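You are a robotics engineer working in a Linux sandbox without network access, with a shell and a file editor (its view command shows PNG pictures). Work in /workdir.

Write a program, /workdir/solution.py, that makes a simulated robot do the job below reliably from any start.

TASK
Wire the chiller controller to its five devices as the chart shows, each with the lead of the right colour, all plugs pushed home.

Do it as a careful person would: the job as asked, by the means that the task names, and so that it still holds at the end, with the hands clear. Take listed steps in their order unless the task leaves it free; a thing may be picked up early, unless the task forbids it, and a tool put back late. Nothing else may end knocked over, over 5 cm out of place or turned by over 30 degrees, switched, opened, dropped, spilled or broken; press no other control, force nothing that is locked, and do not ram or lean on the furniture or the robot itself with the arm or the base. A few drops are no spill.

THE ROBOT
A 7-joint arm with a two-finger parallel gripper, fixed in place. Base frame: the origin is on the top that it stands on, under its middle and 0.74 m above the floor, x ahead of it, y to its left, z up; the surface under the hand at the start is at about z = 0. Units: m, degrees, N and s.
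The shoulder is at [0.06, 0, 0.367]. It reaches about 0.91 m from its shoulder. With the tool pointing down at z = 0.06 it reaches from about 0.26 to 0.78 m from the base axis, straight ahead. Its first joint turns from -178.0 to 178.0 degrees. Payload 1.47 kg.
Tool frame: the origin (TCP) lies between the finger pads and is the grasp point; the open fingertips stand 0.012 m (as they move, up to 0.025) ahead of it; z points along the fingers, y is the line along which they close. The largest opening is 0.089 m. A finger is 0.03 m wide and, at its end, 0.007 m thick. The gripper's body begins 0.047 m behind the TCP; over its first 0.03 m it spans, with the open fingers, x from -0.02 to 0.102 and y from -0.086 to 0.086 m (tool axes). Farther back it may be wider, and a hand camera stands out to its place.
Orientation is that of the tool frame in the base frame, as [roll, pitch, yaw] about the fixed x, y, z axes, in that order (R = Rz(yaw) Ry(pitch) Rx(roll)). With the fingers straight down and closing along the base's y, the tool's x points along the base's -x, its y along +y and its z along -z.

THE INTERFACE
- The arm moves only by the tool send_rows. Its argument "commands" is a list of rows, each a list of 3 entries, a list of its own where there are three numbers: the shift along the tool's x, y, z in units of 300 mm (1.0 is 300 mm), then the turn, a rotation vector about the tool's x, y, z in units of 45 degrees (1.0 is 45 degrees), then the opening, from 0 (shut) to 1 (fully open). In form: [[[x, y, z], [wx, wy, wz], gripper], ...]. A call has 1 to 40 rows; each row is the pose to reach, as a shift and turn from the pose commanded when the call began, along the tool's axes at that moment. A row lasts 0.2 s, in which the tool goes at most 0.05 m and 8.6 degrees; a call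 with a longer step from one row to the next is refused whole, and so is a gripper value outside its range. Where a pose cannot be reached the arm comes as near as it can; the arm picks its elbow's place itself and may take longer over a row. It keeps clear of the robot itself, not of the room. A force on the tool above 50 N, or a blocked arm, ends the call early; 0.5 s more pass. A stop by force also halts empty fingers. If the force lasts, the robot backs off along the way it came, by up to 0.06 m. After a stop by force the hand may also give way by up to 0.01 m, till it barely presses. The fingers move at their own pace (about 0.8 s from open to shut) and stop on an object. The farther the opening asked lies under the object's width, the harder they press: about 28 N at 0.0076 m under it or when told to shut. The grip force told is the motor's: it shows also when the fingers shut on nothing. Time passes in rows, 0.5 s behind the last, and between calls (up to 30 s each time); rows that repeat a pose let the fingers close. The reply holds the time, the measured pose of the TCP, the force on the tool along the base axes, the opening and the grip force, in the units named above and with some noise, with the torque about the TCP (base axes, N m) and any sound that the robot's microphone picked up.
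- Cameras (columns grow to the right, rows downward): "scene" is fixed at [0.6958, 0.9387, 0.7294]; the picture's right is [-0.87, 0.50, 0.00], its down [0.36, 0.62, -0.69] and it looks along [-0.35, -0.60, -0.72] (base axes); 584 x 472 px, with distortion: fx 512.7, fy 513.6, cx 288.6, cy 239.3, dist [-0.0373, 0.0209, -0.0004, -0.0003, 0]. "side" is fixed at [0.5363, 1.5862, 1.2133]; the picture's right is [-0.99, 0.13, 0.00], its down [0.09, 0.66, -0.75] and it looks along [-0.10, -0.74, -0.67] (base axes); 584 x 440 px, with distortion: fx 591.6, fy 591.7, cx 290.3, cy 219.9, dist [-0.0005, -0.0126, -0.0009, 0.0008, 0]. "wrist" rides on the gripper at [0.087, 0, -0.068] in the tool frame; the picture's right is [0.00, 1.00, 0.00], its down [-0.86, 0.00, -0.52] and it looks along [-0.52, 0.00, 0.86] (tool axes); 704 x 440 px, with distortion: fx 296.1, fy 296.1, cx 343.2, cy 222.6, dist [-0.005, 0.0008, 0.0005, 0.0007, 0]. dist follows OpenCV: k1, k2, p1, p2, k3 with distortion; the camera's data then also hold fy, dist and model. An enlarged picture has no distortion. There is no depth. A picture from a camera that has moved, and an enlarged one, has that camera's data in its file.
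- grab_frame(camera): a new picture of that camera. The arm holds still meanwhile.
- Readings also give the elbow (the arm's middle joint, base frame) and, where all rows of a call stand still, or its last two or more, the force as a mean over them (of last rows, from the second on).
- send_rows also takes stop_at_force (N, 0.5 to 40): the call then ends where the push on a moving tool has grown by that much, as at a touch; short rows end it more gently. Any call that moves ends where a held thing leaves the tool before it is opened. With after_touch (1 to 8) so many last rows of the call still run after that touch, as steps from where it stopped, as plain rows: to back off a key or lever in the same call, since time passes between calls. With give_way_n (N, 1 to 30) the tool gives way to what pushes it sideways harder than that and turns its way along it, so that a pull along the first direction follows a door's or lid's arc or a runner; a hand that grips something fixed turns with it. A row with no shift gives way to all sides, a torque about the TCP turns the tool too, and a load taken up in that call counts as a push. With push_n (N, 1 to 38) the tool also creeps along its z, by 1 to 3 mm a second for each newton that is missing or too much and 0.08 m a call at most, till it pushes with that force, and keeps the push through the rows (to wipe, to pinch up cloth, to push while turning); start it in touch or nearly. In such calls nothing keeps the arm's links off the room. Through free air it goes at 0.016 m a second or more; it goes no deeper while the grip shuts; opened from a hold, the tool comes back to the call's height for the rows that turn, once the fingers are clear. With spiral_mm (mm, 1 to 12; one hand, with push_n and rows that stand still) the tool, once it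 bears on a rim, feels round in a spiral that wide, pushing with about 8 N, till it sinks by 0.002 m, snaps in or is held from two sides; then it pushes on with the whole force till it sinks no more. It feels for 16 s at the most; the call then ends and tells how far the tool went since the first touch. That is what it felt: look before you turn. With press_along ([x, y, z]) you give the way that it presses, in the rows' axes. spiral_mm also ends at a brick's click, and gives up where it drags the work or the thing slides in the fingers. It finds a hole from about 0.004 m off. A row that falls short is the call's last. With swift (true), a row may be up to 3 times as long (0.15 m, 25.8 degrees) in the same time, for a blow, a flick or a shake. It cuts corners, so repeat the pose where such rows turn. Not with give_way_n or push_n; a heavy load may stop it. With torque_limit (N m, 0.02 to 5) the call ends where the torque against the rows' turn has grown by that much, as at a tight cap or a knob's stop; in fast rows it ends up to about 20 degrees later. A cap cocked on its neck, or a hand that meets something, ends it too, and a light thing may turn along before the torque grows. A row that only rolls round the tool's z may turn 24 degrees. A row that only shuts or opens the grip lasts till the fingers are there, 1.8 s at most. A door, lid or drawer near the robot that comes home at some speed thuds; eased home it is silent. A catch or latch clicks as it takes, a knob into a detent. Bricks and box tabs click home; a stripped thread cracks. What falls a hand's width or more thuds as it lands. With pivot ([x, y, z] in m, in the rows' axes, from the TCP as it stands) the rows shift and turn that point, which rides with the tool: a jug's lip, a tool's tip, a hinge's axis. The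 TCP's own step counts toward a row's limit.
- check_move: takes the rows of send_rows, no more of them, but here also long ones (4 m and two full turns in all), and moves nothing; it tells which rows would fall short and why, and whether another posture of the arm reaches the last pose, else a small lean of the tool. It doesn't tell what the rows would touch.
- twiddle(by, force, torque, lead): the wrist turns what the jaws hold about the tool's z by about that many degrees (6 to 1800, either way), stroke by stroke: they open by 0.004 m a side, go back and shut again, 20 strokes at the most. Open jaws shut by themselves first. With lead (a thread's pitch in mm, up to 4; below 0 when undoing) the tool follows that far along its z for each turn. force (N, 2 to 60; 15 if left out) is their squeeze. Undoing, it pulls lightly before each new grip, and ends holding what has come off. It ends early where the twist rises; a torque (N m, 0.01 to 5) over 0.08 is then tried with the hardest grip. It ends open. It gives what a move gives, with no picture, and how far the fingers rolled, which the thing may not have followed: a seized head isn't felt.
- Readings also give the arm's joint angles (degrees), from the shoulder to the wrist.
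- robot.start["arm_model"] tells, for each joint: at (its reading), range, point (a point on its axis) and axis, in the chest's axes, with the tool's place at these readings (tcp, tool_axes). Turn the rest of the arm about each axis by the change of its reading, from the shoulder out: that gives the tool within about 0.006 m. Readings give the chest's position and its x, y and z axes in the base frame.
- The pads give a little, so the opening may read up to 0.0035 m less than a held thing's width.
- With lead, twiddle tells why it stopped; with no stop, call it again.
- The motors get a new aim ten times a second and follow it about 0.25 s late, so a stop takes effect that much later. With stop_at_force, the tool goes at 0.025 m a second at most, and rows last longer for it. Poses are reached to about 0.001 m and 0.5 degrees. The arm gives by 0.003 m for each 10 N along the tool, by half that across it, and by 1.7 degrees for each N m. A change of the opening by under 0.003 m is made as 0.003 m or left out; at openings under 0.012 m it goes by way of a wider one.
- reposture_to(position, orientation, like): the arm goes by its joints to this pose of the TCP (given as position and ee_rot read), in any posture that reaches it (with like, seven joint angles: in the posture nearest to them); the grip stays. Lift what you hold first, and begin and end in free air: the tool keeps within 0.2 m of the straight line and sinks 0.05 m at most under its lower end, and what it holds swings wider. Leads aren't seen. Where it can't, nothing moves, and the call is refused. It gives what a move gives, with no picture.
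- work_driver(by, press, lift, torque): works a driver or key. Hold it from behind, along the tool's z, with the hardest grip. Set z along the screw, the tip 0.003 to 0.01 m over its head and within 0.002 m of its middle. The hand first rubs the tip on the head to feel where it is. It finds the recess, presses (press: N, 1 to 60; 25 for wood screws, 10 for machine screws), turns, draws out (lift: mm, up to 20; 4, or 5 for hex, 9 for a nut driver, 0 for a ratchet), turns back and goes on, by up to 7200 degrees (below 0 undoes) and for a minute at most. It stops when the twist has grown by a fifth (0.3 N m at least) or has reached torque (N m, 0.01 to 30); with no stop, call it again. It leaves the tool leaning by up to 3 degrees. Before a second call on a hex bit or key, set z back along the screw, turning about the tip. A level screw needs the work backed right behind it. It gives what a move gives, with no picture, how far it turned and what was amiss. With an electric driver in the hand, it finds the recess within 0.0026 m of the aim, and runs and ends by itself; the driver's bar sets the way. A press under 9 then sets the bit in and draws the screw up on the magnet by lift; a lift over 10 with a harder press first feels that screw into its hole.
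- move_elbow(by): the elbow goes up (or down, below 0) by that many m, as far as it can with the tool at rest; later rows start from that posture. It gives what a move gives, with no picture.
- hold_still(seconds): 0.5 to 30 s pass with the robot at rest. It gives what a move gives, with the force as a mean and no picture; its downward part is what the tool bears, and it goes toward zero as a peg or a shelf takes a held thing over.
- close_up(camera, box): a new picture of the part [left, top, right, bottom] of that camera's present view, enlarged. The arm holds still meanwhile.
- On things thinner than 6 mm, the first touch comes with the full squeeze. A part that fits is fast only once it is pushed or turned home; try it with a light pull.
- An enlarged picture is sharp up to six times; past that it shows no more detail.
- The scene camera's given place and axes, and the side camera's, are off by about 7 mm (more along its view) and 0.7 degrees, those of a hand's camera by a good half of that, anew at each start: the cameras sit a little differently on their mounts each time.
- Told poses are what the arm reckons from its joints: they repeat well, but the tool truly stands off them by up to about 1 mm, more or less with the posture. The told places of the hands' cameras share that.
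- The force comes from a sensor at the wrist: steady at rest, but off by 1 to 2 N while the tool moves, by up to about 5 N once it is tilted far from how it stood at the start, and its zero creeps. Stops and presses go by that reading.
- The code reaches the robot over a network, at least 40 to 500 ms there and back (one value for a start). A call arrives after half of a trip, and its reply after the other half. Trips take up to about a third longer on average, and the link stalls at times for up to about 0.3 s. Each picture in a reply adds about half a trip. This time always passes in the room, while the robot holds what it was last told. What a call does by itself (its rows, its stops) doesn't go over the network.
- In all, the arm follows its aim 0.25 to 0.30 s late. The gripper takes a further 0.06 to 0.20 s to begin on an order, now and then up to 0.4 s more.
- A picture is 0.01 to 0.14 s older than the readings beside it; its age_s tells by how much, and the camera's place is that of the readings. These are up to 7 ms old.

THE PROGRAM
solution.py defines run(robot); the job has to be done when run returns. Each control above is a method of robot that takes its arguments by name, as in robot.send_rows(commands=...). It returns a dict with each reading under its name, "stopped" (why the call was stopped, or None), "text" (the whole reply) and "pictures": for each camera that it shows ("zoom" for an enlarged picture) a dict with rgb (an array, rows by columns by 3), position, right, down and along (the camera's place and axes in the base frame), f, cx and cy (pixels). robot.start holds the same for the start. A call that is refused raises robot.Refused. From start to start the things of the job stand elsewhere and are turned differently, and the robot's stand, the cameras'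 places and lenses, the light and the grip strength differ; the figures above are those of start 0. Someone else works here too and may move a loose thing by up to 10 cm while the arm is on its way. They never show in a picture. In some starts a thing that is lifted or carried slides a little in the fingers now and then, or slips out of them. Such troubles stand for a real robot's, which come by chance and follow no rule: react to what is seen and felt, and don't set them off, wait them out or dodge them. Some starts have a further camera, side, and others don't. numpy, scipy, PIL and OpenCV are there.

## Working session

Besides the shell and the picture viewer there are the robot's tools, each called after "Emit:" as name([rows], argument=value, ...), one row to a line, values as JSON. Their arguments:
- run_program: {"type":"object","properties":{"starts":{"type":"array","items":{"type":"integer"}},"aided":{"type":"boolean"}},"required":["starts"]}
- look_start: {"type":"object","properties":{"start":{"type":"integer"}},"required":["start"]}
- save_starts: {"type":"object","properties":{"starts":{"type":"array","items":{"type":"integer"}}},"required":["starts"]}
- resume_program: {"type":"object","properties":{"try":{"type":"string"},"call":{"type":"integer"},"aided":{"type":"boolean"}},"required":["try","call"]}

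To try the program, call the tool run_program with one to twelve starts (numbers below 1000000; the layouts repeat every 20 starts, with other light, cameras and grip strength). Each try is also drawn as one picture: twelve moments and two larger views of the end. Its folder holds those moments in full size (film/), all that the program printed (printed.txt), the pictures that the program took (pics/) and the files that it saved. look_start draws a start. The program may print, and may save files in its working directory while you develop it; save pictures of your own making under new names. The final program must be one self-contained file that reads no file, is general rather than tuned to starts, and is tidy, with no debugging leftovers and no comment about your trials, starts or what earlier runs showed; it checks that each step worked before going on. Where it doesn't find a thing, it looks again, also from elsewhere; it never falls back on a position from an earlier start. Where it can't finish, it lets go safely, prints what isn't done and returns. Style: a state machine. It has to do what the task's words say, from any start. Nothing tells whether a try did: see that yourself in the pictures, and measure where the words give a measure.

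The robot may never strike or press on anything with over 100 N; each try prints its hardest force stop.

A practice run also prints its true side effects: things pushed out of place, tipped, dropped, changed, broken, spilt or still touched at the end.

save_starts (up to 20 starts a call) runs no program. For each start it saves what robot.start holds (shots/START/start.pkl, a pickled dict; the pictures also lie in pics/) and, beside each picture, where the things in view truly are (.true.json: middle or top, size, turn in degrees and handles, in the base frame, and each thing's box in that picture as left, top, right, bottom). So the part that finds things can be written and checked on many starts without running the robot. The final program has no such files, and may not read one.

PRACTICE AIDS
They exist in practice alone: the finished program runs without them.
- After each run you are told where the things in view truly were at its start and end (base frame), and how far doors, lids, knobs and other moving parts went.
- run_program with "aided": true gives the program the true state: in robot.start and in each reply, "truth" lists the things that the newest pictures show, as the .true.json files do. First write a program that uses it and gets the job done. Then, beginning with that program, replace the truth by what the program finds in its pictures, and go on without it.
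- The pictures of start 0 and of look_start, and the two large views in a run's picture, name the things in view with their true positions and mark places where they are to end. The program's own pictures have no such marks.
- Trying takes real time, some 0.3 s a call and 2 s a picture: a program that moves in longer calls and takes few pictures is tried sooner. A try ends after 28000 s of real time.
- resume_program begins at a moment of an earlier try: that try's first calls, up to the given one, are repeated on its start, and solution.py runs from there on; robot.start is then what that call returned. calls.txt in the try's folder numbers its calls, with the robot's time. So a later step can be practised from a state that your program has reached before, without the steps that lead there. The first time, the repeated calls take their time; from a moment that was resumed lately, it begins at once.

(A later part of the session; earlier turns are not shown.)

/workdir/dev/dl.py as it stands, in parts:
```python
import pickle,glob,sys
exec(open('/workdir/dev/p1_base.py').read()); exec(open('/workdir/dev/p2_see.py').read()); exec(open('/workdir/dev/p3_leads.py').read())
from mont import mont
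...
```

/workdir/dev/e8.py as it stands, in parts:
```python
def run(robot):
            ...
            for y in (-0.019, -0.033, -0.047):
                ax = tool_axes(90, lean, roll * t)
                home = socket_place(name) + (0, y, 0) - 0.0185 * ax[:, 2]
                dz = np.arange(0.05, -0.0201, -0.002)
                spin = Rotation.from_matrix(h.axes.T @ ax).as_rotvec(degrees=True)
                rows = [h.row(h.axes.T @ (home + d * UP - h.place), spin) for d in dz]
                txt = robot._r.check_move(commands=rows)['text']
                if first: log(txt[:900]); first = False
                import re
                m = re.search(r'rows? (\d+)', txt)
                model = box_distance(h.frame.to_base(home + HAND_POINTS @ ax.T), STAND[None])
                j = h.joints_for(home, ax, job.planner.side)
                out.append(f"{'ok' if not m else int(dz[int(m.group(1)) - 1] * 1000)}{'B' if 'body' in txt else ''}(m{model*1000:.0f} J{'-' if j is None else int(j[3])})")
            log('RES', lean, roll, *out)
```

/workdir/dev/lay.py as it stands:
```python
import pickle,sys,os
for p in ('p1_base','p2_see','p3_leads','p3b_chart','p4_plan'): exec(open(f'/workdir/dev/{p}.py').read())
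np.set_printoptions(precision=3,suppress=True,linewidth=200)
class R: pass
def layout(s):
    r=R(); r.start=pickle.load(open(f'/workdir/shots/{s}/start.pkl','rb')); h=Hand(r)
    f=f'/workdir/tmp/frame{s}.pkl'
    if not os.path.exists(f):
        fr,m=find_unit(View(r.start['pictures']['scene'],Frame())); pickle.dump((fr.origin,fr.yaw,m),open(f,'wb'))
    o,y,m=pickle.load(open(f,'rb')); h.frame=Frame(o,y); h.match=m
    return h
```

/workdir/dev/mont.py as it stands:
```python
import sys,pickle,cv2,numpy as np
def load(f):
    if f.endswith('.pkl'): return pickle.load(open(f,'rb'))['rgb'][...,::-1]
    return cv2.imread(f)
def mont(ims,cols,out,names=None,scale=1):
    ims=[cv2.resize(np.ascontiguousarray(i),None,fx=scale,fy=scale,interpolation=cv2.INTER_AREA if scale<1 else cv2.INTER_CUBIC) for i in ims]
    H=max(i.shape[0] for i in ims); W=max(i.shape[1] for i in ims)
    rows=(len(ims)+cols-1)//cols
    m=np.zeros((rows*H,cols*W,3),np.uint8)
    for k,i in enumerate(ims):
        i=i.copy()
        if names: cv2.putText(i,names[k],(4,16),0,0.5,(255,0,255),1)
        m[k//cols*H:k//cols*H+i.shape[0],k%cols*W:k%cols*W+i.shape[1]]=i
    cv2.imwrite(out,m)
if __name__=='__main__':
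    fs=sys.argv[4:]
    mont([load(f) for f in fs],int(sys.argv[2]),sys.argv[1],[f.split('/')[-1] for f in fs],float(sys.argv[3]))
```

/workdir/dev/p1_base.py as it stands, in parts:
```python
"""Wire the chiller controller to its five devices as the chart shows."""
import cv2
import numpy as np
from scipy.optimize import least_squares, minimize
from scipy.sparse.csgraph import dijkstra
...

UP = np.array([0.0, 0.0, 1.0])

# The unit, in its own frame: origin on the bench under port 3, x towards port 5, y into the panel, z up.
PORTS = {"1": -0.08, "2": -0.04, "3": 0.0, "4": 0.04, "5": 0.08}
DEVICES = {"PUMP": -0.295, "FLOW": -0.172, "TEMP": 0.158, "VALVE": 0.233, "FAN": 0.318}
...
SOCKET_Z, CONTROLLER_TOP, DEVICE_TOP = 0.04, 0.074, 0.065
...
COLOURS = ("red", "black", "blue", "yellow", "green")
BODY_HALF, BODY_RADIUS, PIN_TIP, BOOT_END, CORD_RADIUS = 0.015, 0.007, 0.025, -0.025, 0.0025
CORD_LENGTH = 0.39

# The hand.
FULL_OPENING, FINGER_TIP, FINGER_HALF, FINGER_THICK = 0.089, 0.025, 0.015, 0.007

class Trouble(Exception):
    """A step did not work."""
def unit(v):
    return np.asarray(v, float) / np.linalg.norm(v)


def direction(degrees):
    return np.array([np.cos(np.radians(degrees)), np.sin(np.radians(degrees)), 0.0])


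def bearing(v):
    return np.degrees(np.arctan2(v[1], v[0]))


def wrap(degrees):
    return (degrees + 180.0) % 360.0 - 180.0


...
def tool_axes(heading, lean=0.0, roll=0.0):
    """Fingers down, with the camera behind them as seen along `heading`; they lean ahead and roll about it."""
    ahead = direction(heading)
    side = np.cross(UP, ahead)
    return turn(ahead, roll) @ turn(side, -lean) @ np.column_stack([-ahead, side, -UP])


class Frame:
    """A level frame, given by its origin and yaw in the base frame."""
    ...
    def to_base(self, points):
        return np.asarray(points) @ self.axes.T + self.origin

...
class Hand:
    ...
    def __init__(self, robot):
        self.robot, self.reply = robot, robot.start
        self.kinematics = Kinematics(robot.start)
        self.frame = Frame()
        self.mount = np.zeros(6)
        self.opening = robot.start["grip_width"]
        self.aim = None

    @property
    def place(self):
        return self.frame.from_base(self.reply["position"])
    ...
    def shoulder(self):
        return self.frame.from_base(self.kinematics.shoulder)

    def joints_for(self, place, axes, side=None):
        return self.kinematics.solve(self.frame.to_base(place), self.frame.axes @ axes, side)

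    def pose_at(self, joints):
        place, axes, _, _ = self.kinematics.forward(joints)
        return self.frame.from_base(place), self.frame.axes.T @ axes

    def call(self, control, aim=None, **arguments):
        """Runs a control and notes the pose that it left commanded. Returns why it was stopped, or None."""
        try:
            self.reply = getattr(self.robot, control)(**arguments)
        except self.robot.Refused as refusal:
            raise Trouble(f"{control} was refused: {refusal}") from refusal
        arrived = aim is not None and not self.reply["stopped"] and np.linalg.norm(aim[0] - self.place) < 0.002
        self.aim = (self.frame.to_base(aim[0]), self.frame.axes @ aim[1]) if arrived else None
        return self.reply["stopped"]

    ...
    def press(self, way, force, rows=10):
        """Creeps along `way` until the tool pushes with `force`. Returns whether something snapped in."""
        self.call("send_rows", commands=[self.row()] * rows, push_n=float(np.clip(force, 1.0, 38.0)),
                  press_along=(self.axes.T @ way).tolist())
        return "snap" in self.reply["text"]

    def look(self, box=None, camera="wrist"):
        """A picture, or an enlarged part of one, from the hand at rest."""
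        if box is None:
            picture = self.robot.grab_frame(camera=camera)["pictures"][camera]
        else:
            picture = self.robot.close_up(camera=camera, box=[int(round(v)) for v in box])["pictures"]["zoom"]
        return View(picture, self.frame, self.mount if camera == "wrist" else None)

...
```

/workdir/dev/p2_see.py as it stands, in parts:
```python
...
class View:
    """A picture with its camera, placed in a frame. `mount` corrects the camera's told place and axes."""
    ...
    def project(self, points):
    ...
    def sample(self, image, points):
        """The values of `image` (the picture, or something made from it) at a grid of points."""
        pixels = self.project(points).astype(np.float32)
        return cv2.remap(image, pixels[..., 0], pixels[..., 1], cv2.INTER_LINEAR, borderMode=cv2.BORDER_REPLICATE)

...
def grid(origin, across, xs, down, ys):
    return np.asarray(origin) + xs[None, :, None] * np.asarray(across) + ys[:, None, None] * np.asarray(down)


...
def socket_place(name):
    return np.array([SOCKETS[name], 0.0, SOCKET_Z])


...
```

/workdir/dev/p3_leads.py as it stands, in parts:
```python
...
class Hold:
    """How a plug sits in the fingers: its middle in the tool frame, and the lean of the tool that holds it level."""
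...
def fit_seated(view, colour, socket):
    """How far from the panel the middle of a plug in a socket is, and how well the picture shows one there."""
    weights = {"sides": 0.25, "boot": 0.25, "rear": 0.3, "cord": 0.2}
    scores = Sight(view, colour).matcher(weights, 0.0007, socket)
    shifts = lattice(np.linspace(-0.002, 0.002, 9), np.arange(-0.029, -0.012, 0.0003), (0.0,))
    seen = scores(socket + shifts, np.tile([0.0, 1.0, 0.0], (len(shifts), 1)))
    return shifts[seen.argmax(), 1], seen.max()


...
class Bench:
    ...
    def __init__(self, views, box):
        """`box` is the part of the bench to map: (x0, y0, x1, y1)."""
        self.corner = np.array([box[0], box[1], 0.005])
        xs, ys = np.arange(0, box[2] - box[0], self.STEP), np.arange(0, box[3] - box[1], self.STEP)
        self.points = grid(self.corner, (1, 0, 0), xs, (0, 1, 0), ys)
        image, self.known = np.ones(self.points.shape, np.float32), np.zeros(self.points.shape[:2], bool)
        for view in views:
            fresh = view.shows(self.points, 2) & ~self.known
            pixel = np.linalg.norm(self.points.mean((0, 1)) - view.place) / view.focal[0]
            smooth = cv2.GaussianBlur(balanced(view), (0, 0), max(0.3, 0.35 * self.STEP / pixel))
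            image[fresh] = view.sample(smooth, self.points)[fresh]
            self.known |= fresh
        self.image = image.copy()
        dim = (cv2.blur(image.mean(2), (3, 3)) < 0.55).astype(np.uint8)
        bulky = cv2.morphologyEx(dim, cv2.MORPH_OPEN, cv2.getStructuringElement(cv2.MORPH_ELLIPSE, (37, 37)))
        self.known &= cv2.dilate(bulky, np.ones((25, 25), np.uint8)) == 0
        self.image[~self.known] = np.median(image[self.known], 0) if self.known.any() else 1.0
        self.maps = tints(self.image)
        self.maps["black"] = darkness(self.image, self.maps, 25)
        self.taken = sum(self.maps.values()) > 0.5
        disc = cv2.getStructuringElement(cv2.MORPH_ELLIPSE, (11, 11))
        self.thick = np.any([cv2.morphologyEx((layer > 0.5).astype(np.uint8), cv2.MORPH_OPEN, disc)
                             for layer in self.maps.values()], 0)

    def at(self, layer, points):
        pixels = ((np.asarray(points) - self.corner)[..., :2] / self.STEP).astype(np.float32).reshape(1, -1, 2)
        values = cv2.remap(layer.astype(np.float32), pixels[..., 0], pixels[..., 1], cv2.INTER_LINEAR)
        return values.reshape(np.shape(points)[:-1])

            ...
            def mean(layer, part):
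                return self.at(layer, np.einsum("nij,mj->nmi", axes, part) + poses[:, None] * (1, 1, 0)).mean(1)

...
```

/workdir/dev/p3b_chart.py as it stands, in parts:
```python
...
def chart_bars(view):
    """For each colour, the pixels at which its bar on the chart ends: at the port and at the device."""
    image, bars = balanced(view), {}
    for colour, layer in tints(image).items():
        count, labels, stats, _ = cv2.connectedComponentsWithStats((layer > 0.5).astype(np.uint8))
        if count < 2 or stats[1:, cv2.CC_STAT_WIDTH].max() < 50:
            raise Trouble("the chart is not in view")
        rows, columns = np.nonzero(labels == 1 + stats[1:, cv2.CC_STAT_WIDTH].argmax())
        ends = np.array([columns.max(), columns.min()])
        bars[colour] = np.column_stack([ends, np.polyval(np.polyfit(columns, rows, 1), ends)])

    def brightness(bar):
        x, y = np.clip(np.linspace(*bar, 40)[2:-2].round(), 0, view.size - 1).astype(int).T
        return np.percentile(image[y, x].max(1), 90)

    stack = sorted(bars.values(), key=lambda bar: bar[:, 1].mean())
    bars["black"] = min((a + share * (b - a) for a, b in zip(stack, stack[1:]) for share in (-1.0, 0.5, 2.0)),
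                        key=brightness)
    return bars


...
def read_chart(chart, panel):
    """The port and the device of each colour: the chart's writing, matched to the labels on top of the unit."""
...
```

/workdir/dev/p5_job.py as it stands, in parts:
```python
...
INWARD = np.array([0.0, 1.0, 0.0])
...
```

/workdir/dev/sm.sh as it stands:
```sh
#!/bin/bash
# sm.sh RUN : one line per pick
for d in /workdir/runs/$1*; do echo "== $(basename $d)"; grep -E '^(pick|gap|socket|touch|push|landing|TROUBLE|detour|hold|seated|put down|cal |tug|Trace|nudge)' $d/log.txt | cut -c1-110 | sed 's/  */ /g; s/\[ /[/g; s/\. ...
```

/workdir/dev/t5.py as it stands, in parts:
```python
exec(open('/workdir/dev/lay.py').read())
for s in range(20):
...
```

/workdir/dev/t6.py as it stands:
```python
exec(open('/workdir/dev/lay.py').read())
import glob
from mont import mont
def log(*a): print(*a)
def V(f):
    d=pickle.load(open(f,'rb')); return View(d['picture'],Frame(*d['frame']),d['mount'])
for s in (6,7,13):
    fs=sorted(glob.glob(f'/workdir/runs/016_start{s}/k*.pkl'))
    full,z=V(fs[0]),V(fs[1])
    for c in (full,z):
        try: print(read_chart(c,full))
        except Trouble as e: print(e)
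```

View /workdir/tmp/m.png

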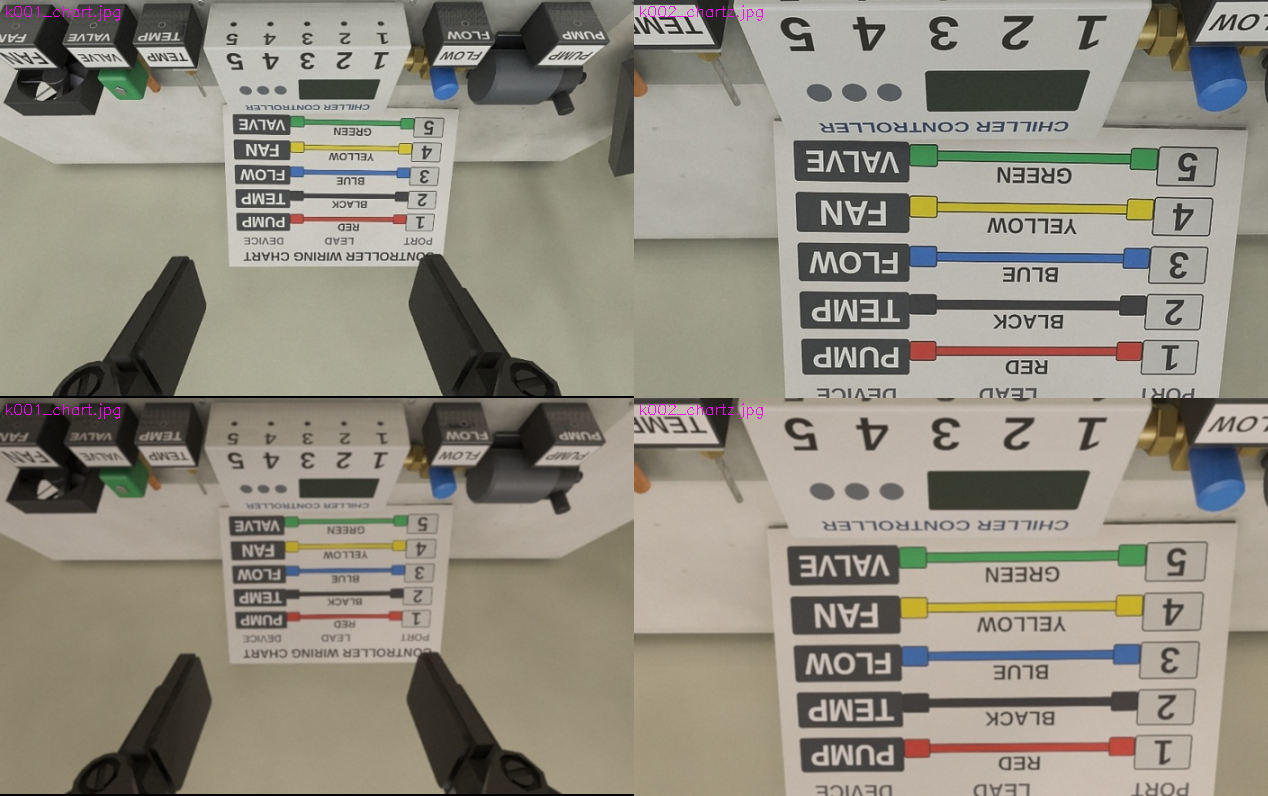

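```bash
cd /workdir; python - <<'E'
s=open('dev/p3b_chart.py').read()
s=s.replace("""        count, labels, stats, _ = cv2.connectedComponentsWithStats((layer > 0.5).astype(np.uint8))
""","""        joined = cv2.morphologyEx((layer > 0.5).astype(np.uint8), cv2.MORPH_CLOSE, np.ones((1, 9), np.uint8))
        count, labels, stats, _ = cv2.connectedComponentsWithStats(joined)
""")
open('dev/p3b_chart.py','w').write(s)
E
cat >> dev/t6.py <<'E'
_l=lettering; P=[]
def lettering(ink): P.append(cv2.normalize(ink,None,0,255,cv2.NORM_MINMAX).astype(np.uint8)[::1][...,None].repeat(3,2)); return _l(ink)
def log(*a): pass
for s in (6,7,13):
    fs=sorted(glob.glob(f'/workdir/runs/016_start{s}/k*.pkl'))
    try: read_chart(V(fs[1]),V(fs[0]))
    except Trouble: pass
mont(P,10,'/workdir/tmp/m.png')
E
python dev/t6.py | cut -c1-150 | paste -sd' ' | sed 's/  */ /g; s/}/}\n/g'
```

```text
[[ 0.86 0.38 0.22 0.11 -0.03] [ 0.52 0.02 -0.09 0.15 0.07] [ 0.57 0.19 -0.16 0.18 -0.28] [-0.12 0.18 0.56 0.21 0.29] [ 0.61 0.21 -0.11 0.06 -0.25]] the chart cannot be read [[ 0.68 0.1 -0.1 0.11 -0.24] [ 0.5 0.11 0.05 0.34 -0.06] [ 0.57 0.18 -0.13 0.27 -0.28] [ 0.52 0.18 -0.1 0.25 -0.25] [ 0.51 0.12 -0.14 0.13 -0.31]] the chart cannot be read [[ 0.86 0.37 0.24 0.2 -0.08] [-0.21 -0.17 0.05 0.88 -0.09] [-0.06 0.01 0.4 0.07 0.6 ] [-0.07 0.37 0.76 0.34 0.25] [ 0.17 0.8 0.42 -0.05 -0.2 ]] the chart cannot be read [[ 0.88 0.3 0.13 0.04 -0.09] [-0.11 0.08 0.35 0.24 -0. ] [ 0.41 0.03 -0.15 0.43 -0.35] [-0.19 0.04 0.18 0.12 -0.19] [ 0.11 0.29 0.22 0.21 -0.35]] the chart cannot be read [[ 0.73 0.15 -0.15 -0.02 -0.25] [ 0.55 0.07 -0.04 0.26 -0.04] [ 0.61 0.28 -0.12 0.1 -0.21] [ 0.57 0.18 -0.21 0.22 -0.31] [ 0.57 0.15 -0.17 0.1 -0.22]] the chart cannot be read [[ 0.7 0.13 -0.17 0.03 -0.27] [ 0.52 0.05 -0.06 0.25 -0.06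] [ 0.58 0.27 -0.11 0.2 -0.27] [ 0.53 0.14 -0.21 0.27 -0.31] [ 0.53 0.13 -0.17 0.12 -0.23]] the chart cannot be read
```

View /workdir/tmp/m.png

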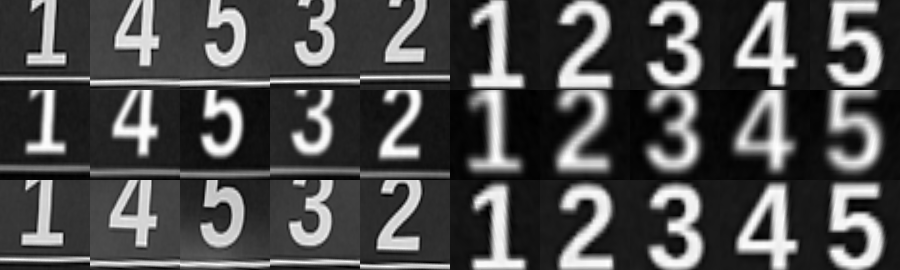

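```bash
cd /workdir; python - <<'E'
s=open('dev/p3b_chart.py').read()
a=s.index('def lettering'); 
s=s[:a]+'''def lettering(ink):
    """The writing on a patch that is bright where the ink is, cut out and scaled for comparing."""
    ink = ink - np.percentile(ink, 15)
    _, strokes = cv2.connectedComponents((ink > 0.55 * np.percentile(ink[20:-20, 20:-20], 97)).astype(np.uint8))
    frame = np.r_[0, strokes[0], strokes[-1], strokes[:, 0], strokes[:, -1]]
    rows, columns = np.nonzero(~np.isin(strokes, frame))
    if len(rows) == 0:
        raise Trouble("a label cannot be read")
    word = cv2.resize(ink[rows.min():rows.max() + 1, columns.min():columns.max() + 1], (64, 24))
    word = cv2.GaussianBlur(word, (0, 0), 1.5).ravel()
    return (word - word.mean()) / (np.linalg.norm(word - word.mean()) + 1e-6)


def read_chart(chart, panels):
    """The port and the device of each colour: the chart's writing, matched to the labels on top of the unit."""
    bars, grey, span = chart_bars(chart), chart.grey(), np.linspace(-1, 1, 100)
    pitch = np.ptp([bar[:, 1].mean() for bar in bars.values()]) / (len(bars) - 1)

    def on_chart(bar, middle, half):
        along = bar[1] - bar[0]
        down = pitch * unit((-along[1], along[0]))
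        pixels = grid(bar[0] + middle * along - 0.1 * down, half * along, span, 0.37 * down, span).astype(np.float32)
        return cv2.remap(grey, pixels[..., 0], pixels[..., 1], cv2.INTER_LINEAR, borderMode=cv2.BORDER_REPLICATE)

    def on_top(x, z, half):
        middle = np.array([x, 0.017, z])
        view = min(panels, key=lambda panel: np.linalg.norm(panel.project(middle) - panel.size / 2))
        return view.sample(view.grey(), grid(middle, (half, 0, 0), span, (0, -0.015, 0), span))

    def match(written, labels, names):
        scores = np.array([lettering(w) for w in written]) @ np.array([lettering(w) for w in labels]).T
        log('chart', scores.max(1).round(2), np.sort(scores)[:, -2].round(2))
        if sorted(scores.argmax(1)) != list(range(len(names))) or scores.max(1).min() < 0.6:
            raise Trouble("the chart cannot be read")
        return [list(names)[k] for k in scores.argmax(1)]

    ports = match([-on_chart(bar, -0.125, 0.085) for bar in bars.values()],
                  [-on_top(x, CONTROLLER_TOP, 0.016) for x in PORTS.values()], PORTS)
    devices = match([on_chart(bar, 1.225, 0.225) for bar in bars.values()],
                    [-on_top(x, DEVICE_TOP, 0.025) for x in DEVICES.values()], DEVICES)
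    return dict(zip(bars, zip(ports, devices)))
'''
open('dev/p3b_chart.py','w').write(s)
E
cat > dev/t6.py <<'E'
exec(open('/workdir/dev/lay.py').read())
import glob
from mont import mont
def log(*a): print(*a)
def V(f):
    d=pickle.load(open(f,'rb')); return View(d['picture'],Frame(*d['frame']),d['mount'])
_l=lettering; P=[]
def lettering(ink): P.append(cv2.normalize(ink,None,0,255,cv2.NORM_MINMAX).astype(np.uint8)[::1][...,None].repeat(3,2)); return _l(ink)
for s in (6,7,13):
    fs=sorted(glob.glob(f'/workdir/runs/016_start{s}/k*.pkl'))
    try: print(read_chart(V(fs[1]),[V(f) for f in fs[2:]]))
    except Trouble as e: print(e)
mont(P,10,'/workdir/tmp/m.png')
E
python dev/t6.py
```

```text
chart [0.85 0.94 0.9  0.94 0.94] [0.44 0.12 0.49 0.55 0.59]
chart [0.97 0.3  0.1  0.99 0.98] [0.47 0.25 0.05 0.45 0.48]
the chart cannot be read
chart [0.9  0.93 0.27 0.94 0.93] [0.38 0.16 0.06 0.58 0.56]
the chart cannot be read
chart [0.86 0.89 0.81 0.91 0.93] [0.42 0.12 0.48 0.56 0.56]
chart [0.98 0.96 0.96 0.98 0.98] [ 0.46  0.27 -0.02  0.42  0.46]
{'red': ('1', 'PUMP'), 'yellow': ('4', 'FAN'), 'green': ('5', 'VALVE'), 'blue': ('3', 'FLOW'), 'black': ('2', 'TEMP')}
```

View /workdir/tmp/m.png

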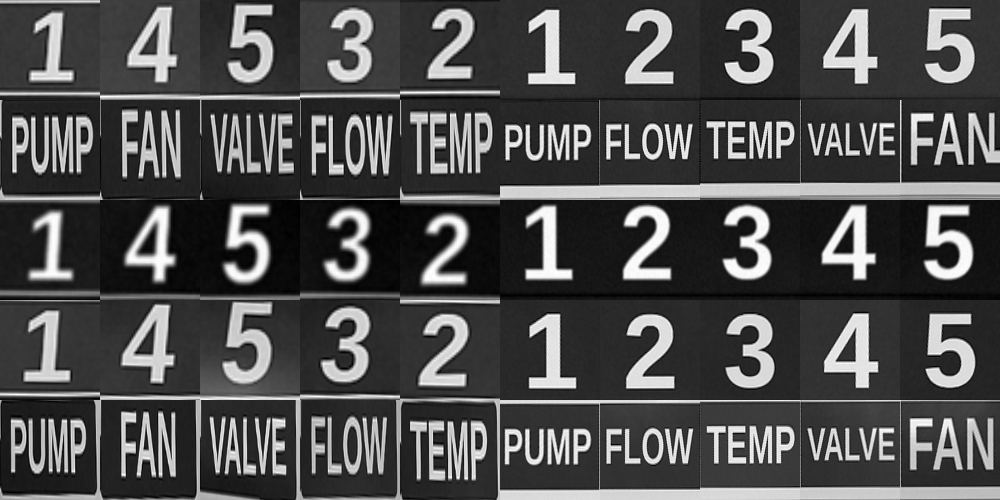

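```bash
cd /workdir; python - <<'E'
s=open('dev/p3b_chart.py').read()
a=s.index('def lettering'); 
s=s[:a]+'''def likeness(field, label):
    """How well the writing on a label is found in a field of the chart. In both, the ink is bright."""
    rows, columns = np.nonzero(label > np.percentile(label, (10, 97)).mean())
    if len(rows) == 0:
        return 0.0
    word = cv2.GaussianBlur(label, (0, 0), 1.5)[rows.min():rows.max() + 1, columns.min():columns.max() + 1]
    field = cv2.GaussianBlur(field, (0, 0), 1.5)
    return max(cv2.matchTemplate(field, cv2.resize(word, (width, height)), cv2.TM_CCOEFF_NORMED).max()
               for width in range(30, 92, 3) for height in range(48, 76, 4))


def read_chart(chart, panels):
    """The port and the device of each colour: the chart's writing, matched to the labels on top of the unit."""
    bars, grey, span = chart_bars(chart), chart.grey(), np.linspace(-1, 1, 100)
    pitch = np.ptp([bar[:, 1].mean() for bar in bars.values()]) / (len(bars) - 1)

    def field(bar, middle, half):
        along = bar[1] - bar[0]
        down = pitch * unit((-along[1], along[0]))
        pixels = grid(bar[0] + middle * along - 0.1 * down, half * along, span, 0.45 * down, span).astype(np.float32)
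        return cv2.remap(grey, pixels[..., 0], pixels[..., 1], cv2.INTER_LINEAR, borderMode=cv2.BORDER_REPLICATE)

    def label(x, z, half_width, half_height):
        middle = np.array([x, 0.0175, z])
        view = min(panels, key=lambda panel: np.linalg.norm(panel.project(middle) - panel.size / 2))
        return -view.sample(view.grey(), grid(middle, (half_width, 0, 0), span, (0, -half_height, 0), span))

    def match(fields, labels):
        scores = np.array([[likeness(one, other) for other in labels.values()] for one in fields])
        rows, columns = linear_sum_assignment(scores, maximize=True)
        log('chart', scores.max(1).round(2), np.sort(scores)[:, -2].round(2))
        if scores[rows, columns].min() < 0.6:
            raise Trouble("the chart cannot be read")
        return [list(labels)[column] for column in columns]

    ports = match([-field(bar, -0.125, 0.11) for bar in bars.values()],
                  {name: label(x, CONTROLLER_TOP, 0.014, 0.014) for name, x in PORTS.items()})
    devices = match([field(bar, 1.225, 0.25) for bar in bars.values()],
                    {name: label(x, DEVICE_TOP, 0.0225, 0.0095) for name, x in DEVICES.items()})
    return dict(zip(bars, zip(ports, devices)))
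'''
open('dev/p3b_chart.py','w').write(s)
s=open('dev/p1_base.py').read()
s=s.replace("from scipy.optimize import least_squares, minimize","from scipy.optimize import least_squares, linear_sum_assignment, minimize")
open('dev/p1_base.py','w').write(s)
E
sed -i '/^_l=/d;/^def lettering/d;/^mont(P/d' dev/t6.py; time python dev/t6.py
```

```text
chart [0.95 0.96 0.95 0.94 0.96] [0.66 0.75 0.59 0.69 0.64]
chart [0.96 0.95 0.93 0.96 0.96] [0.52 0.43 0.4  0.45 0.49]
{'red': ('1', 'PUMP'), 'yellow': ('4', 'FAN'), 'green': ('5', 'VALVE'), 'blue': ('3', 'FLOW'), 'black': ('2', 'TEMP')}
chart [0.96 0.96 0.96 0.95 0.96] [0.67 0.77 0.57 0.72 0.63]
chart [0.89 0.92 0.91 0.93 0.95] [0.47 0.44 0.4  0.42 0.58]
{'red': ('1', 'PUMP'), 'yellow': ('4', 'FAN'), 'green': ('5', 'VALVE'), 'blue': ('3', 'FLOW'), 'black': ('2', 'TEMP')}
chart [0.96 0.95 0.91 0.92 0.95] [0.66 0.78 0.65 0.69 0.64]
chart [0.92 0.92 0.95 0.95 0.97] [0.52 0.44 0.41 0.44 0.51]
{'red': ('1', 'PUMP'), 'yellow': ('4', 'FAN'), 'green': ('5', 'VALVE'), 'blue': ('3', 'FLOW'), 'black': ('2', 'TEMP')}
real	0m10.185s
user	0m10.276s
sys	0m0.072s
```

```bash
cd /workdir; grep -h "^match" runs/01*/log.txt | tr '\n' ' '; echo; grep -h -o "heard[^]]*" runs/01[2-4]*/log.txt | sort | uniq -c; grep -h -E "^(push|touch).*SNAP" runs/01[2-4]*/log.txt | awk '{print $1, ($1=="push"?$2:"")}' | sort | uniq -c; python - <<'E'
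import pickle
s=pickle.load(open('/workdir/shots/3/start.pkl','rb')); print([k for k in s]); print(list(s['pictures']))
E
```

```text
match 0.7466228155426853 match 0.748328548537873 match 0.7104906635173103 match 0.7034583655280816 match 0.7186789497657493 match 0.7043480808488307 match 0.7148713911196019 match 0.705065351190508 match 0.7449109906893067 match 0.6972931066754435 
     55 heard: snap'
      5 heard: thud'
     22 push 17
     20 push 22
      2 push 27
      1 push 33
     10 touch 
['stopped', 'text', 'time_s', 'position', 'ee_rot', 'wrist_force', 'wrist_torque', 'grip_width', 'grip_force', 'joint angles', 'elbow', 'chest position', 'chest axes', 'pictures', 'arm_model']
['scene', 'wrist', 'side']
```

```bash
cd /workdir; grep -B3 "heard: thud" runs/01[2-4]*/log.txt | sed 's/  */ /g; s/runs\///; s/\/log.txt//' | cut -c1-120
```

```text
012_start1-STATE line_up
012_start1-TROUBLE a pose is out of reach
012_start1-STATE recover
012_start1: #111 send 2 t202.5 p[ 118.9 -316.6 110.3] F[ 0.4 0.1 -0.2] w24.6/0.1 J[ 63 8 3 151 -1 21 16] ['heard: thud']
--
012_start13-STATE line_up
012_start13-TROUBLE a pose is out of reach
012_start13-STATE recover
012_start13: #69 send 2 t110.9 p[ 141.7 -144.3 110.1] F[ 0.3 -0.1 -0.1] w24.3/0.0 J[-55 10 -2 149 1 22 -76] ['heard: thu
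--
012_start13-STATE line_up
012_start13-TROUBLE a pose is out of reach
012_start13-STATE recover
012_start13: #79 send 2 t127.0 p[ 200.9 -194.3 114. ] F[ 0.1 -0.5 -0.1] w23.6/0.1 J[-49 -1 -1 162 0 19 -41] ['heard: thu
--
012_start13-STATE line_up
012_start13-TROUBLE a pose is out of reach
012_start13-STATE recover
012_start13: #89 send 2 t143.1 p[ 216.5 -201.9 114.6] F[ 0.3 0. -0.3] w23.6/0.1 J[-50 -3 1 165 0 18 -41] ['heard: thud']
--
014_start1- #105 send 13 {'stop_at_force': 3} t209.5 p[-169.9 -252.8 25.5] F[0.1 0.3 0.5] w23.8/0.0 J[50 57 1 83 -1 40 -
014_start1- #106 send 2 t211.1 p[-169.8 -252.9 25.5] F[ 0.6 -0.1 0.5] w13.3/28.1 J[50 57 1 83 -1 40 -1] 
014_start1-gap 0.5 w 13.3
014_start1: #107 send 6 t213.0 p[-170.3 -252.6 110.7] F[ 0.2 -0.4 -0.4] w13.3/27.9 J[50 47 1 85 -1 48 0] ['heard: thud']
```

```bash
cd /workdir; cp -r dev tmp/dev_014; python - <<'E'
import re
s=open('dev/p1_base.py').read()
s=s.replace('''UP = np.array([0.0, 0.0, 1.0])
''','''UP, INWARD = np.array([0.0, 0.0, 1.0]), np.array([0.0, 1.0, 0.0])
''')
s=s.replace('''BODY_HALF, BODY_RADIUS, PIN_TIP, BOOT_END, CORD_RADIUS = 0.015, 0.007, 0.025, -0.025, 0.0025
CORD_LENGTH = 0.39
''','''BODY_HALF, BODY_RADIUS, PIN_TIP, CORD_RADIUS, LEAD_LENGTH = 0.015, 0.007, 0.025, 0.0025, 0.44
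''')
s=s.replace("FULL_OPENING, FINGER_TIP, FINGER_HALF, FINGER_THICK = 0.089, 0.025, 0.015, 0.007","FULL_OPENING, FINGER_TIP, FINGER_HALF = 0.089, 0.025, 0.015")
s=s.replace('''        self.aim = None

    @property
    def place''','''        self.aim, self.snapped = None, False

    @property
    def place''')
s=s.replace('''        arrived = aim is not None''','''        self.snapped = self.snapped or bool(re.search("heard:.*snap", self.reply["text"]))
        arrived = aim is not None''')
s=s.replace('''import cv2
import numpy''','''import re

import cv2
import numpy''')
s=s.replace('''        """Creeps along `way` until the tool pushes with `force`. Returns whether something snapped in."""''','''        """Creeps along `way` until the tool pushes with `force`."""''')
s=s.replace('''        return "snap" in self.reply["text"]
''','')
a=s.index('    def look(self')
s=s[:a]+'''    def look(self):
        """A picture from the hand camera."""
        return View(self.robot.grab_frame(camera="wrist")["pictures"]["wrist"], self.frame, self.mount)

    def zoom(self, middle, half_height):
        """An enlarged picture from the hand camera, round a pixel."""
        size = np.array(self.robot.start["pictures"]["wrist"]["rgb"].shape[1::-1])
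        half = np.minimum(size / size[1] * half_height, size / 2)
        middle = np.clip(middle, half, size - half)
        box = [int(round(v)) for v in np.r_[middle - half, middle + half]]
        return View(self.robot.close_up(camera="wrist", box=box)["pictures"]["zoom"], self.frame, self.mount)

    def look_at(self, point, radius):
        """An enlarged picture from the hand camera that shows all within `radius` of a point."""
        start = self.robot.start
        was = Rotation.from_euler("xyz", start["ee_rot"], degrees=True).as_matrix()
        view = View(start["pictures"]["wrist"], Frame(), self.mount)
        point = was @ self.axes.T @ (point - self.place) + start["position"]
        return self.zoom(view.project(point), radius * view.focal[0] / ((point - view.place) @ view.axes[:, 2]))
'''
open('dev/p1_base.py','w').write(s)
s=open('dev/p3b_chart.py').read()
s=s.replace("scores[rows, columns].min() < 0.6","scores[rows, columns].min() < 0.7")
open('dev/p3b_chart.py','w').write(s)
s=open('dev/p3_leads.py').read()
s=s.replace("np.tile([0.0, 1.0, 0.0], (len(shifts), 1))","np.tile(INWARD, (len(shifts), 1))")
s=s.replace("grid(self.corner, (1, 0, 0), xs, (0, 1, 0), ys)","grid(self.corner, (1, 0, 0), xs, INWARD, ys)")
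open('dev/p3_leads.py','w').write(s)
E
cat > dev/p4_plan.py <<'E'


# --------------------------------------------------------------------------------------------- planning

GRIP_OPENING, GRIP_BACK, HOVER = 0.024, 0.004, 0.085
PLAIN_HOLD = Hold(-GRIP_BACK, 0.018, 0.0)

# Where the middle of a plug is on its way into a socket, counted from the socket.
LINE_UP, GATE = np.array([0.0, -0.125, 0.025]), np.array([0.0, -0.065, 0.03])
STAND_OFF, HOME = -0.043 * INWARD, -0.015 * INWARD

# What the hand keeps clear of: the robot's stand in the base frame, the unit and the chart in the unit's frame.
STAND = np.array([[(-0.16, -0.16, 0.0), (0.135, 0.21, 0.105)]])
UNIT_BOXES = np.array(
    [[(-0.108, 0, 0), (0.108, 0.106, CONTROLLER_TOP)], [(-0.37, -0.02, 0), (0.37, 0.12, 0.004)],
     [(-0.37, 0.036, 0), (0.0, 0.12, 0.085)], [(0.0, 0.036, 0), (0.38, 0.12, 0.105)],
     [(-0.45, 0.11, 0), (0.45, 0.45, 0.28)]]
    + [[(at - 0.027, 0, 0), (at + 0.027, 0.034, DEVICE_TOP)] for at in DEVICES.values()])


def hand_points():
    """Points on the outside of the nearly shut gripper and its camera, in the tool frame."""
    heights = (-0.025, -0.018, 0.0185, 0.03, 0.039, 0.045, 0.065, 0.08, 0.2)
    halves = (0.019, 0.024, 0.03, 0.042, 0.06, 0.069, 0.069, 0.055, 0.05)
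    points = [(x, y, z) for x in (0.05, 0.07, 0.087, 0.104) for y in (-0.018, 0.018) for z in (-0.056, -0.09)]
    for height in np.r_[np.arange(-0.025, 0.08, 0.003), np.arange(0.08, 0.2, 0.01)]:
        half, depth = np.interp(height, heights, halves), FINGER_HALF if height < 0.07 else 0.038
        points += [(x, y, -height) for x in (-depth, depth) for y in (-half, -0.012, 0.012, half)]
    return np.array(points)


HAND_POINTS = hand_points()
FINGERTIPS = np.array([(x, y, FINGER_TIP) for x in (-FINGER_HALF, FINGER_HALF) for y in (-0.019, 0.019)])


def box_distance(points, boxes):
    """The least distance of points from boxes; below 0 inside one."""
    beyond = np.maximum(boxes[None, :, 0] - points[:, None], points[:, None] - boxes[None, :, 1])
    return np.min(np.linalg.norm(np.maximum(beyond, 0), axis=2) + np.minimum(beyond.max(2), 0))


class Grasp:
    """A way to take a plug from the bench, with the fingertips down on it."""

    def __init__(self, plug, lean, roll, side):
        self.plug, self.lean, self.roll, self.side = plug, lean, roll, side
        self.axes = tool_axes(plug.heading, lean, roll)
        along, lowest = self.axes[:, 2], (FINGERTIPS @ self.axes[2]).min()
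        point = plug.place - GRIP_BACK * direction(plug.heading)
        self.place = point - along * (point[2] + lowest) / along[2]
        self.hover = self.place - HOVER * along
        self.hold = Hold(*((plug.place - self.place) @ self.axes)[::2], lean)
        self.cost = 0.02 * abs(lean) + 0.02 * abs(roll) + 1.5 * (not self.hold.firm)


class Planner:
    """Finds poses that the arm reaches without touching the unit, its plugs or the robot's stand."""

    def __init__(self, hand, filled):
        self.hand, self.filled = hand, filled

    @property
    def towards(self):
        """The side of the unit (1 or -1 along its x) on which the robot stands."""
        return np.sign(self.hand.shoulder[0])

    @property
    def side(self):
        """The sign of the last joint's angle when the hand faces the panel."""
        return 1 if wrap(bearing(-self.hand.shoulder) - 270.0) > 0 else -1

    def off_stand(self, place, axes):
        return box_distance(self.hand.frame.to_base(place + HAND_POINTS @ axes.T), STAND)

    def room(self, place, axes):
        """How far the hand at a pose is from all that it must not touch."""
        points = place + HAND_POINTS @ axes.T
        plugs = [[socket_place(name) - (0.007, 0.045, 0.007), socket_place(name) + (0.007, 0, 0.007)]
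                 for name in self.filled]
        boxes = np.concatenate([UNIT_BOXES, np.reshape(plugs, (-1, 2, 3))])
        above_bench = points[HAND_POINTS[:, 2] < -0.015, 2].min() - 0.012
        return min(box_distance(points, boxes), self.off_stand(place, axes), above_bench)

    def reaches(self, place, axes, side=None):
        """Whether the arm gets there with its elbow neither stretched nor folded to the end."""
        joints = self.hand.joints_for(place, axes, side or self.side)
        return joints is not None and 32.0 < joints[3] < 172.0

    def discomfort(self, place):
        """How far a place on the bench lies outside the ring in which the fingers can point straight down."""
        distance = np.linalg.norm((place - self.hand.shoulder)[:2])
        return max(0.0, 0.3 - distance, distance - 0.68)

    def grasp(self, plug, rolls=(0, 6, -6, 12, -12, 18, -18)):
        """The most upright way to take a plug, or None."""
        outwards = abs(wrap(plug.heading - bearing(plug.place - self.hand.shoulder))) < 70
        grasps = [Grasp(plug, lean, roll, side) for lean in (0, 10, 20, -10, -20, 30, 40, -30)
                  for roll in rolls for side in ((1, -1) if outwards else (self.side,))]
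        for grasp in sorted(grasps, key=lambda g: g.cost + 0.25 * (g.side != self.side)):
            if (min(self.room(place, grasp.axes) for place in np.linspace(grasp.place, grasp.hover, 5)) > 0.003
                    and all(self.reaches(place, grasp.axes, grasp.side) for place in (grasp.place, grasp.hover))):
                return grasp
        return None

    def socket_axes(self, name, hold):
        """The tool's axes with the least roll that put a held plug into a socket, or None."""
        for roll in sorted(range(-45, 46, 5), key=abs):
            axes = tool_axes(90, hold.lean, roll)
            origin = socket_place(name) - axes @ hold.place
            way = (origin + GATE, origin + STAND_OFF, origin + HOME, origin + HOME - HOVER * axes[:, 2])
            if all(self.off_stand(p, axes) > 0.002 for p in way) and all(self.reaches(p, axes) for p in way):
                return axes
        return None

    def line_up(self, name):
        """A pose over the open bench from which the way to a socket is clear, rather on the robot's far side."""
        axes = self.socket_axes(name, PLAIN_HOLD)
        for aside in (0.1, 0.05, 0.0, 0.15) if axes is not None else ():
            origin = socket_place(name) - axes @ PLAIN_HOLD.place
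            place = origin + LINE_UP - (aside * self.towards, 0, 0)
            if (all(self.off_stand(p, axes) > 0.003 for p in np.linspace(place, origin + GATE, 8))
                    and all(self.reaches(p, axes) for p in (place, place - 0.05 * axes[:, 2]))):
                return place, axes
        raise Trouble(f"socket {name} is out of reach")

    def facing_panel(self, place):
        """The most upright axes with which the hand faces the panel at a place in the air."""
        for roll in sorted(range(-70, 71, 10), key=abs):
            if self.reaches(place, tool_axes(90, 10, roll)):
                return tool_axes(90, 10, roll)
        raise Trouble("a place is out of reach")

    def clear_path(self, joints):
        """Whether a swing from the present posture to `joints` keeps the hand well clear."""
        poses = [self.hand.pose_at(q) for q in np.linspace(self.hand.joints, joints, 16)[1:-1]]
        return all(self.room(*pose) > 0.012 and pose[0][2] > 0.08 for pose in poses)


def clutter(bench, plug):
    """How much lies where the fingers come down beside a plug, or on top of it (0: nothing, 1: a cord)."""
    along, across = np.arange(-0.021, 0.0135, 0.001), np.arange(-0.024, 0.0245, 0.001)
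    points = grid(plug.place, direction(plug.heading), along, direction(plug.heading + 90), across)
    beside, on_top = (np.abs(across) > 0.0105)[:, None], (np.abs(across) < 0.006)[:, None]
    others = sum(layer for colour, layer in bench.maps.items() if colour not in (plug.colour, "black"))
    cords = np.sum(bench.at(bench.taken, points) * beside + 2 * bench.at(others, points) * on_top) / 150
    return float(cords + np.sum(bench.at(bench.thick, points) * beside) / 20)
E
cat > dev/t5.py <<'E'
exec(open('/workdir/dev/lay.py').read())
import time
def roll(ax): return None if ax is None else int(round(np.degrees(np.arcsin(-ax[2,1]))))
for s in range(20):
    h=layout(s); P=Planner(h,{}); out=[]; t=time.time()
    for name in ('PUMP','FLOW','VALVE','FAN'):
        try: p,ax=P.line_up(name); a=f'{(socket_place(name)-ax@PLAIN_HOLD.place-p)[0]*100:.0f}'
        except Trouble: a='NONE'
        out.append(f"{name} aside {a} r"+'/'.join(str(roll(P.socket_axes(name,Hold(-.004,z,l)))) for z,l in ((.018,0),(.021,10),(.025,20))))
    print(s,*out,f'{time.time()-t:.0f}s')
E
python dev/t5.py
```

```text
0 PUMP aside 0 r-25/-20/-25 FLOW aside 0 r0/0/0 VALVE aside 10 r0/0/0 FAN aside 10 r15/15/30 2s
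1 PUMP aside 0 r-15/-15/-15 FLOW aside 5 r0/0/0 VALVE aside 10 r0/5/5 FAN aside 10 r20/20/25 2s
2 PUMP aside 0 r-25/-25/-30 FLOW aside 0 r0/0/0 VALVE aside 10 r0/0/0 FAN aside 10 r15/25/25 1s
3 PUMP aside 0 r-25/-25/-25 FLOW aside 0 r0/0/0 VALVE aside 10 r0/0/0 FAN aside 10 r15/15/10 2s
4 PUMP aside 0 r-15/-15/-15 FLOW aside 5 r0/0/0 VALVE aside 10 r5/5/5 FAN aside 10 r25/25/25 2s
5 PUMP aside 0 r-25/-25/-25 FLOW aside 0 r0/0/0 VALVE aside 10 r0/0/0 FAN aside 10 r15/15/15 2s
6 PUMP aside -10 r-10/-5/0 FLOW aside -10 r0/0/0 VALVE aside NONE r10/15/15 FAN aside NONE r35/40/45 2s
7 PUMP aside 0 r-15/-15/-15 FLOW aside 5 r0/0/0 VALVE aside 10 r5/5/5 FAN aside 10 r25/None/None 1s
8 PUMP aside 0 r-10/-10/-10 FLOW aside 5 r0/0/0 VALVE aside 10 r10/5/5 FAN aside 10 r25/None/None 1s
9 PUMP aside 0 r-35/-35/-30 FLOW aside 0 r0/0/0 VALVE aside 10 r0/0/0 FAN aside 10 r5/5/10 2s
10 PUMP aside 0 r-25/-25/-25 FLOW aside 0 r0/0/0 VALVE aside 10 r0/0/0 FAN aside 10 r15/15/15 2s
11 PUMP aside 0 r-35/-30/-30 FLOW aside 0 r0/0/0 VALVE aside 10 r0/0/0 FAN aside 10 r5/10/10 2s
12 PUMP aside 0 r-20/-20/-25 FLOW aside 0 r0/0/0 VALVE aside 10 r0/0/0 FAN aside 10 r15/40/45 1s
13 PUMP aside 0 r-30/-25/-25 FLOW aside 0 r0/0/0 VALVE aside 10 r0/0/0 FAN aside 10 r10/10/10 2s
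14 PUMP aside 0 r-25/-25/-25 FLOW aside 0 r0/0/0 VALVE aside 10 r0/0/0 FAN aside 10 r15/20/40 1s
15 PUMP aside 0 r-20/-20/-20 FLOW aside 5 r0/0/0 VALVE aside 10 r0/0/0 FAN aside 10 r10/15/15 2s
16 PUMP aside 0 r-15/-15/-10 FLOW aside 5 r0/0/0 VALVE aside 10 r5/5/5 FAN aside 10 r20/25/25 2s
17 PUMP aside 0 r-30/-25/-25 FLOW aside 0 r0/0/0 VALVE aside 10 r0/0/0 FAN aside 10 r10/10/10 2s
18 PUMP aside 0 r-20/-15/-15 FLOW aside 5 r0/0/0 VALVE aside 10 r0/0/0 FAN aside 10 r15/20/20 2s
19 PUMP aside 0 r-10/-10/-10 FLOW aside 10 r0/0/0 VALVE aside 10 r5/5/5 FAN aside 10 r20/25/25 2s
```

```bash
cd /workdir; sed -i 's/for aside in (0.1, 0.05, 0.0, 0.15) if/for aside in (0.1, 0.05, 0.0, -0.05, -0.1, -0.15) if/' dev/p4_plan.py; cat > dev/t7.py <<'E'
exec(open('/workdir/dev/lay.py').read())
h=layout(6); P=Planner(h,{})
for name in ('TEMP','VALVE','FAN'):
    p,ax=P.line_up(name); print(name,(socket_place(name)-ax@PLAIN_HOLD.place-p)[0])
for roll in (15,25,30,35,40,45):
    out=[]
    for z,l in ((.018,0),(.021,10),(.025,20)):
        hold=Hold(-.004,z,l); ax=tool_axes(90,l,-roll); pts=socket_place('FAN')+HOME-ax@hold.place+HAND_POINTS@ax.T
        v=socket_place('VALVE')
        out.append((round(1000*box_distance(pts,np.array([[v-(.007,.045,.007),v+(.007,0,.007)]]))),round(1000*box_distance(pts,UNIT_BOXES))))
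    print(roll,out)
E
python dev/t7.py; dev/sm.sh 012_start6 | cut -c1-330; grep -A12 "socket FAN" runs/012_start6/log.txt | cut -c1-130 | head -14
```

```text
TEMP 0.0
VALVE 0.04999999999999999
FAN 0.04999999999999999
15 [(33, 4), (32, 3), (32, 5)]
25 [(19, 4), (18, 3), (19, 5)]
30 [(12, 4), (11, 3), (14, 5)]
35 [(5, 4), (4, 3), (10, 5)]
40 [(-2, 2), (-1, 3), (3, 5)]
45 [(-4, -4), (-5, 1), (-3, 5)]
== 012_start6
detour;cal FLOW [0.0697 0 0.7375];cal TEMP [0.0904 0 -0.0856];cal VALVE [0.3059 0 0.0283]
black at [-299 -54] h-178 moved [5 -0] s 1.01 0.57 (0, -6);gap 0.3 w 13.7;landing [-27 -274];hold -4.0 19.2 0 -> -11.5 32.5 9.9 s0.35;put down [140 -140]
black at [139 -151] h96 moved [-1 -0] s 1.01 0.58 (0, 0);gap 0.4 w 13.7;hold -4.0 17.2 0 -> -9.8 28.5 12.4 s0.37;put down [140 -140]
black at [140 -149] h94 moved [-0 -0] s 1.02 0.58 (0, 0);gap 0.3 w 13.7;hold -4.0 17.2 0 -> -4.1 18.9 4.7 s0.41;socket TEMP [-0.1 -0.1];touch -20.9 -18.0 bias 0.1 ;push 17 -14.0 SNAP;seated -14.6 s0.40
black at [-67 -210] h141 moved [1 -2] s 1.02 0.63 (0, 0);gap 4.5 w 13.9;hold -4.0 19.4 0 -> -5.6 23.3 -1.6 s0.61;socket 2 [-0.2 0 ];touch -22.0 -19.0 bias -0.0 ;push 17 -18.5 ;push 22 -17.5 ;push 27 -13.6 SNAP;seated -14.3 s0.46
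red at [-153 -96] h177 moved [2 -0] s 1.00 0.90 (0, 0);gap 0.4 w 13.9;landing [-265 -236];hold -4.0 17.2 0 -> -4.1 17.7 -0.6 s0.94;socket 1 [-0 0.2];touch -22.9 -20.5 bias 0.2 ;push 17 -19.4 ;push 22 -15.0 SNAP;seated -14.6 s0.86
red at [-182 -227] h146 moved [4 1] s 1.01 0.86 (0, 0);gap 9.8 w 13.7;hold -4.0 22.1 0 -> -5.0 25.9 7.0 s0.91;socket PUMP [-1.1 0.3];touch -21.9 -18.5 bias -0.1 ;push 17 -17.8 ;push 22 -13.7 SNAP;seated -13.4 s0.89
green at [-343 -151] h174 moved [5 -1] s 0.96 0.76 (0, 0);gap 0.4 w 13.7;landing [48 -274];hold -4.0 17.2 0 -> -3.6 18.3 -0.6 s0.82;socket VALVE [-0.2 -0.2];touch -23.5 -20.9 bias 0.0 ;push 17 -20.0 ;push 22 -19.2 ;push 27 -18.9 ;push 33 -14.3 SNAP;seated -14.6 s0.82
green at [44 -243] h147 moved [-2 0] s 0.99 0.84 (0, 0);gap 4.4 w 13.7;hold -4.0 19.4 0 -> -5.1 23.1 -0.6 s0.82;socket 5 [0 -0.2];touch -22.1 -19.5 bias 0.4 ;push 17 -18.7 ;push 22 -17.9 ;push 27 -13.9 SNAP;seated -14.3 s0.79
yellow at [170 -178] h1 moved [-4 1] s 1.02 0.91 (0, 0);gap 2.7 w 13.7;landing [53 -194];hold -4.0 18.5 0 -> -3.6 19.5 -4.0 s0.93;socket FAN [-1.7 -0.6];touch -23.4 -20.1 bias 0.2 ;push 17 -19.0 ;push 22 -15.3 SNAP;seated -14.9 s0.87
yellow at [-14 -215] h-174 moved [-1 0] s 1.01 0.94 (0, 0);gap 4.6 w 13.7;hold -4.0 19.5 0 -> -3.9 22.4 -0.2 s0.93;socket 4 [-0.2 -0.2];touch -22.9 -20.2 bias 0.1 ;push 17 -19.3 ;push 22 -14.8 SNAP;seated -14.9 s0.87
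blue at [-158 -248] h-172 moved [5 0] s 1.00 0.87 (0, 0);gap 0.5 w 13.9;landing [-47 -266];hold -4.0 17.2 0 -> -3.8 17.6 -1.3 s0.94;socket 3 [-0.2 0.4];touch -22.2 -19.1 bias 0.2 ;push 17 -15.1 SNAP;seated -14.6 s0.89;TROUBLE no plug can be taken;TROUBLE no plug can be taken;TROUBLE no plug can be taken;TROUBLE no plug can be ta
socket FAN [-1.7 -0.6]
  #238 send 5  t415.9 p[306.3 -31.9  55.7] F[-0.  -0.3  0.8] w13.7/27.9 J[-48  81  -6  47  12  17  78] 
  #239 send 10 {'push_n': 4.197731114346228, 'press_along': [-0.9977861749743682, -0.002455605339473681, -0.06645840076646929]} t4
  #240 send 10 {'push_n': 12.197731114346228, 'press_along': [-0.9973824620453675, -0.0001705898924672833, -0.07230626047175884]} 
touch -23.4 -20.1 bias 0.2 
STATE push_home
  #241 send 10 {'push_n': 17.197731114346226, 'press_along': [-0.9963085933955258, 0.0008241102746644473, -0.08584001146600675]} t
push 17 -19.0 
  #242 send 10 {'push_n': 22.197731114346226, 'press_along': [-0.9954557896348967, 0.004792511702706675, -0.09510416770018149]} t4
push 22 -15.3 SNAP
  #243 send 6 {'push_n': 1.1977311143462273, 'press_along': [-0.9965144861568923, 0.0002531012560003315, -0.08341951102241817]} t4
  #244 send 2  t429.3 p[306.9 -17.   56.2] F[-0.3 -0.3  0.7] w24.4/0.1 J[-47  80  -7  48  12  16  80] 
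  #245 send 4  t430.7 p[271.4 -12.5 104.7] F[-0.4 -0.3  0.5] w24.4/0.0 J[-46  63  -6  73  14   9  76] 
```

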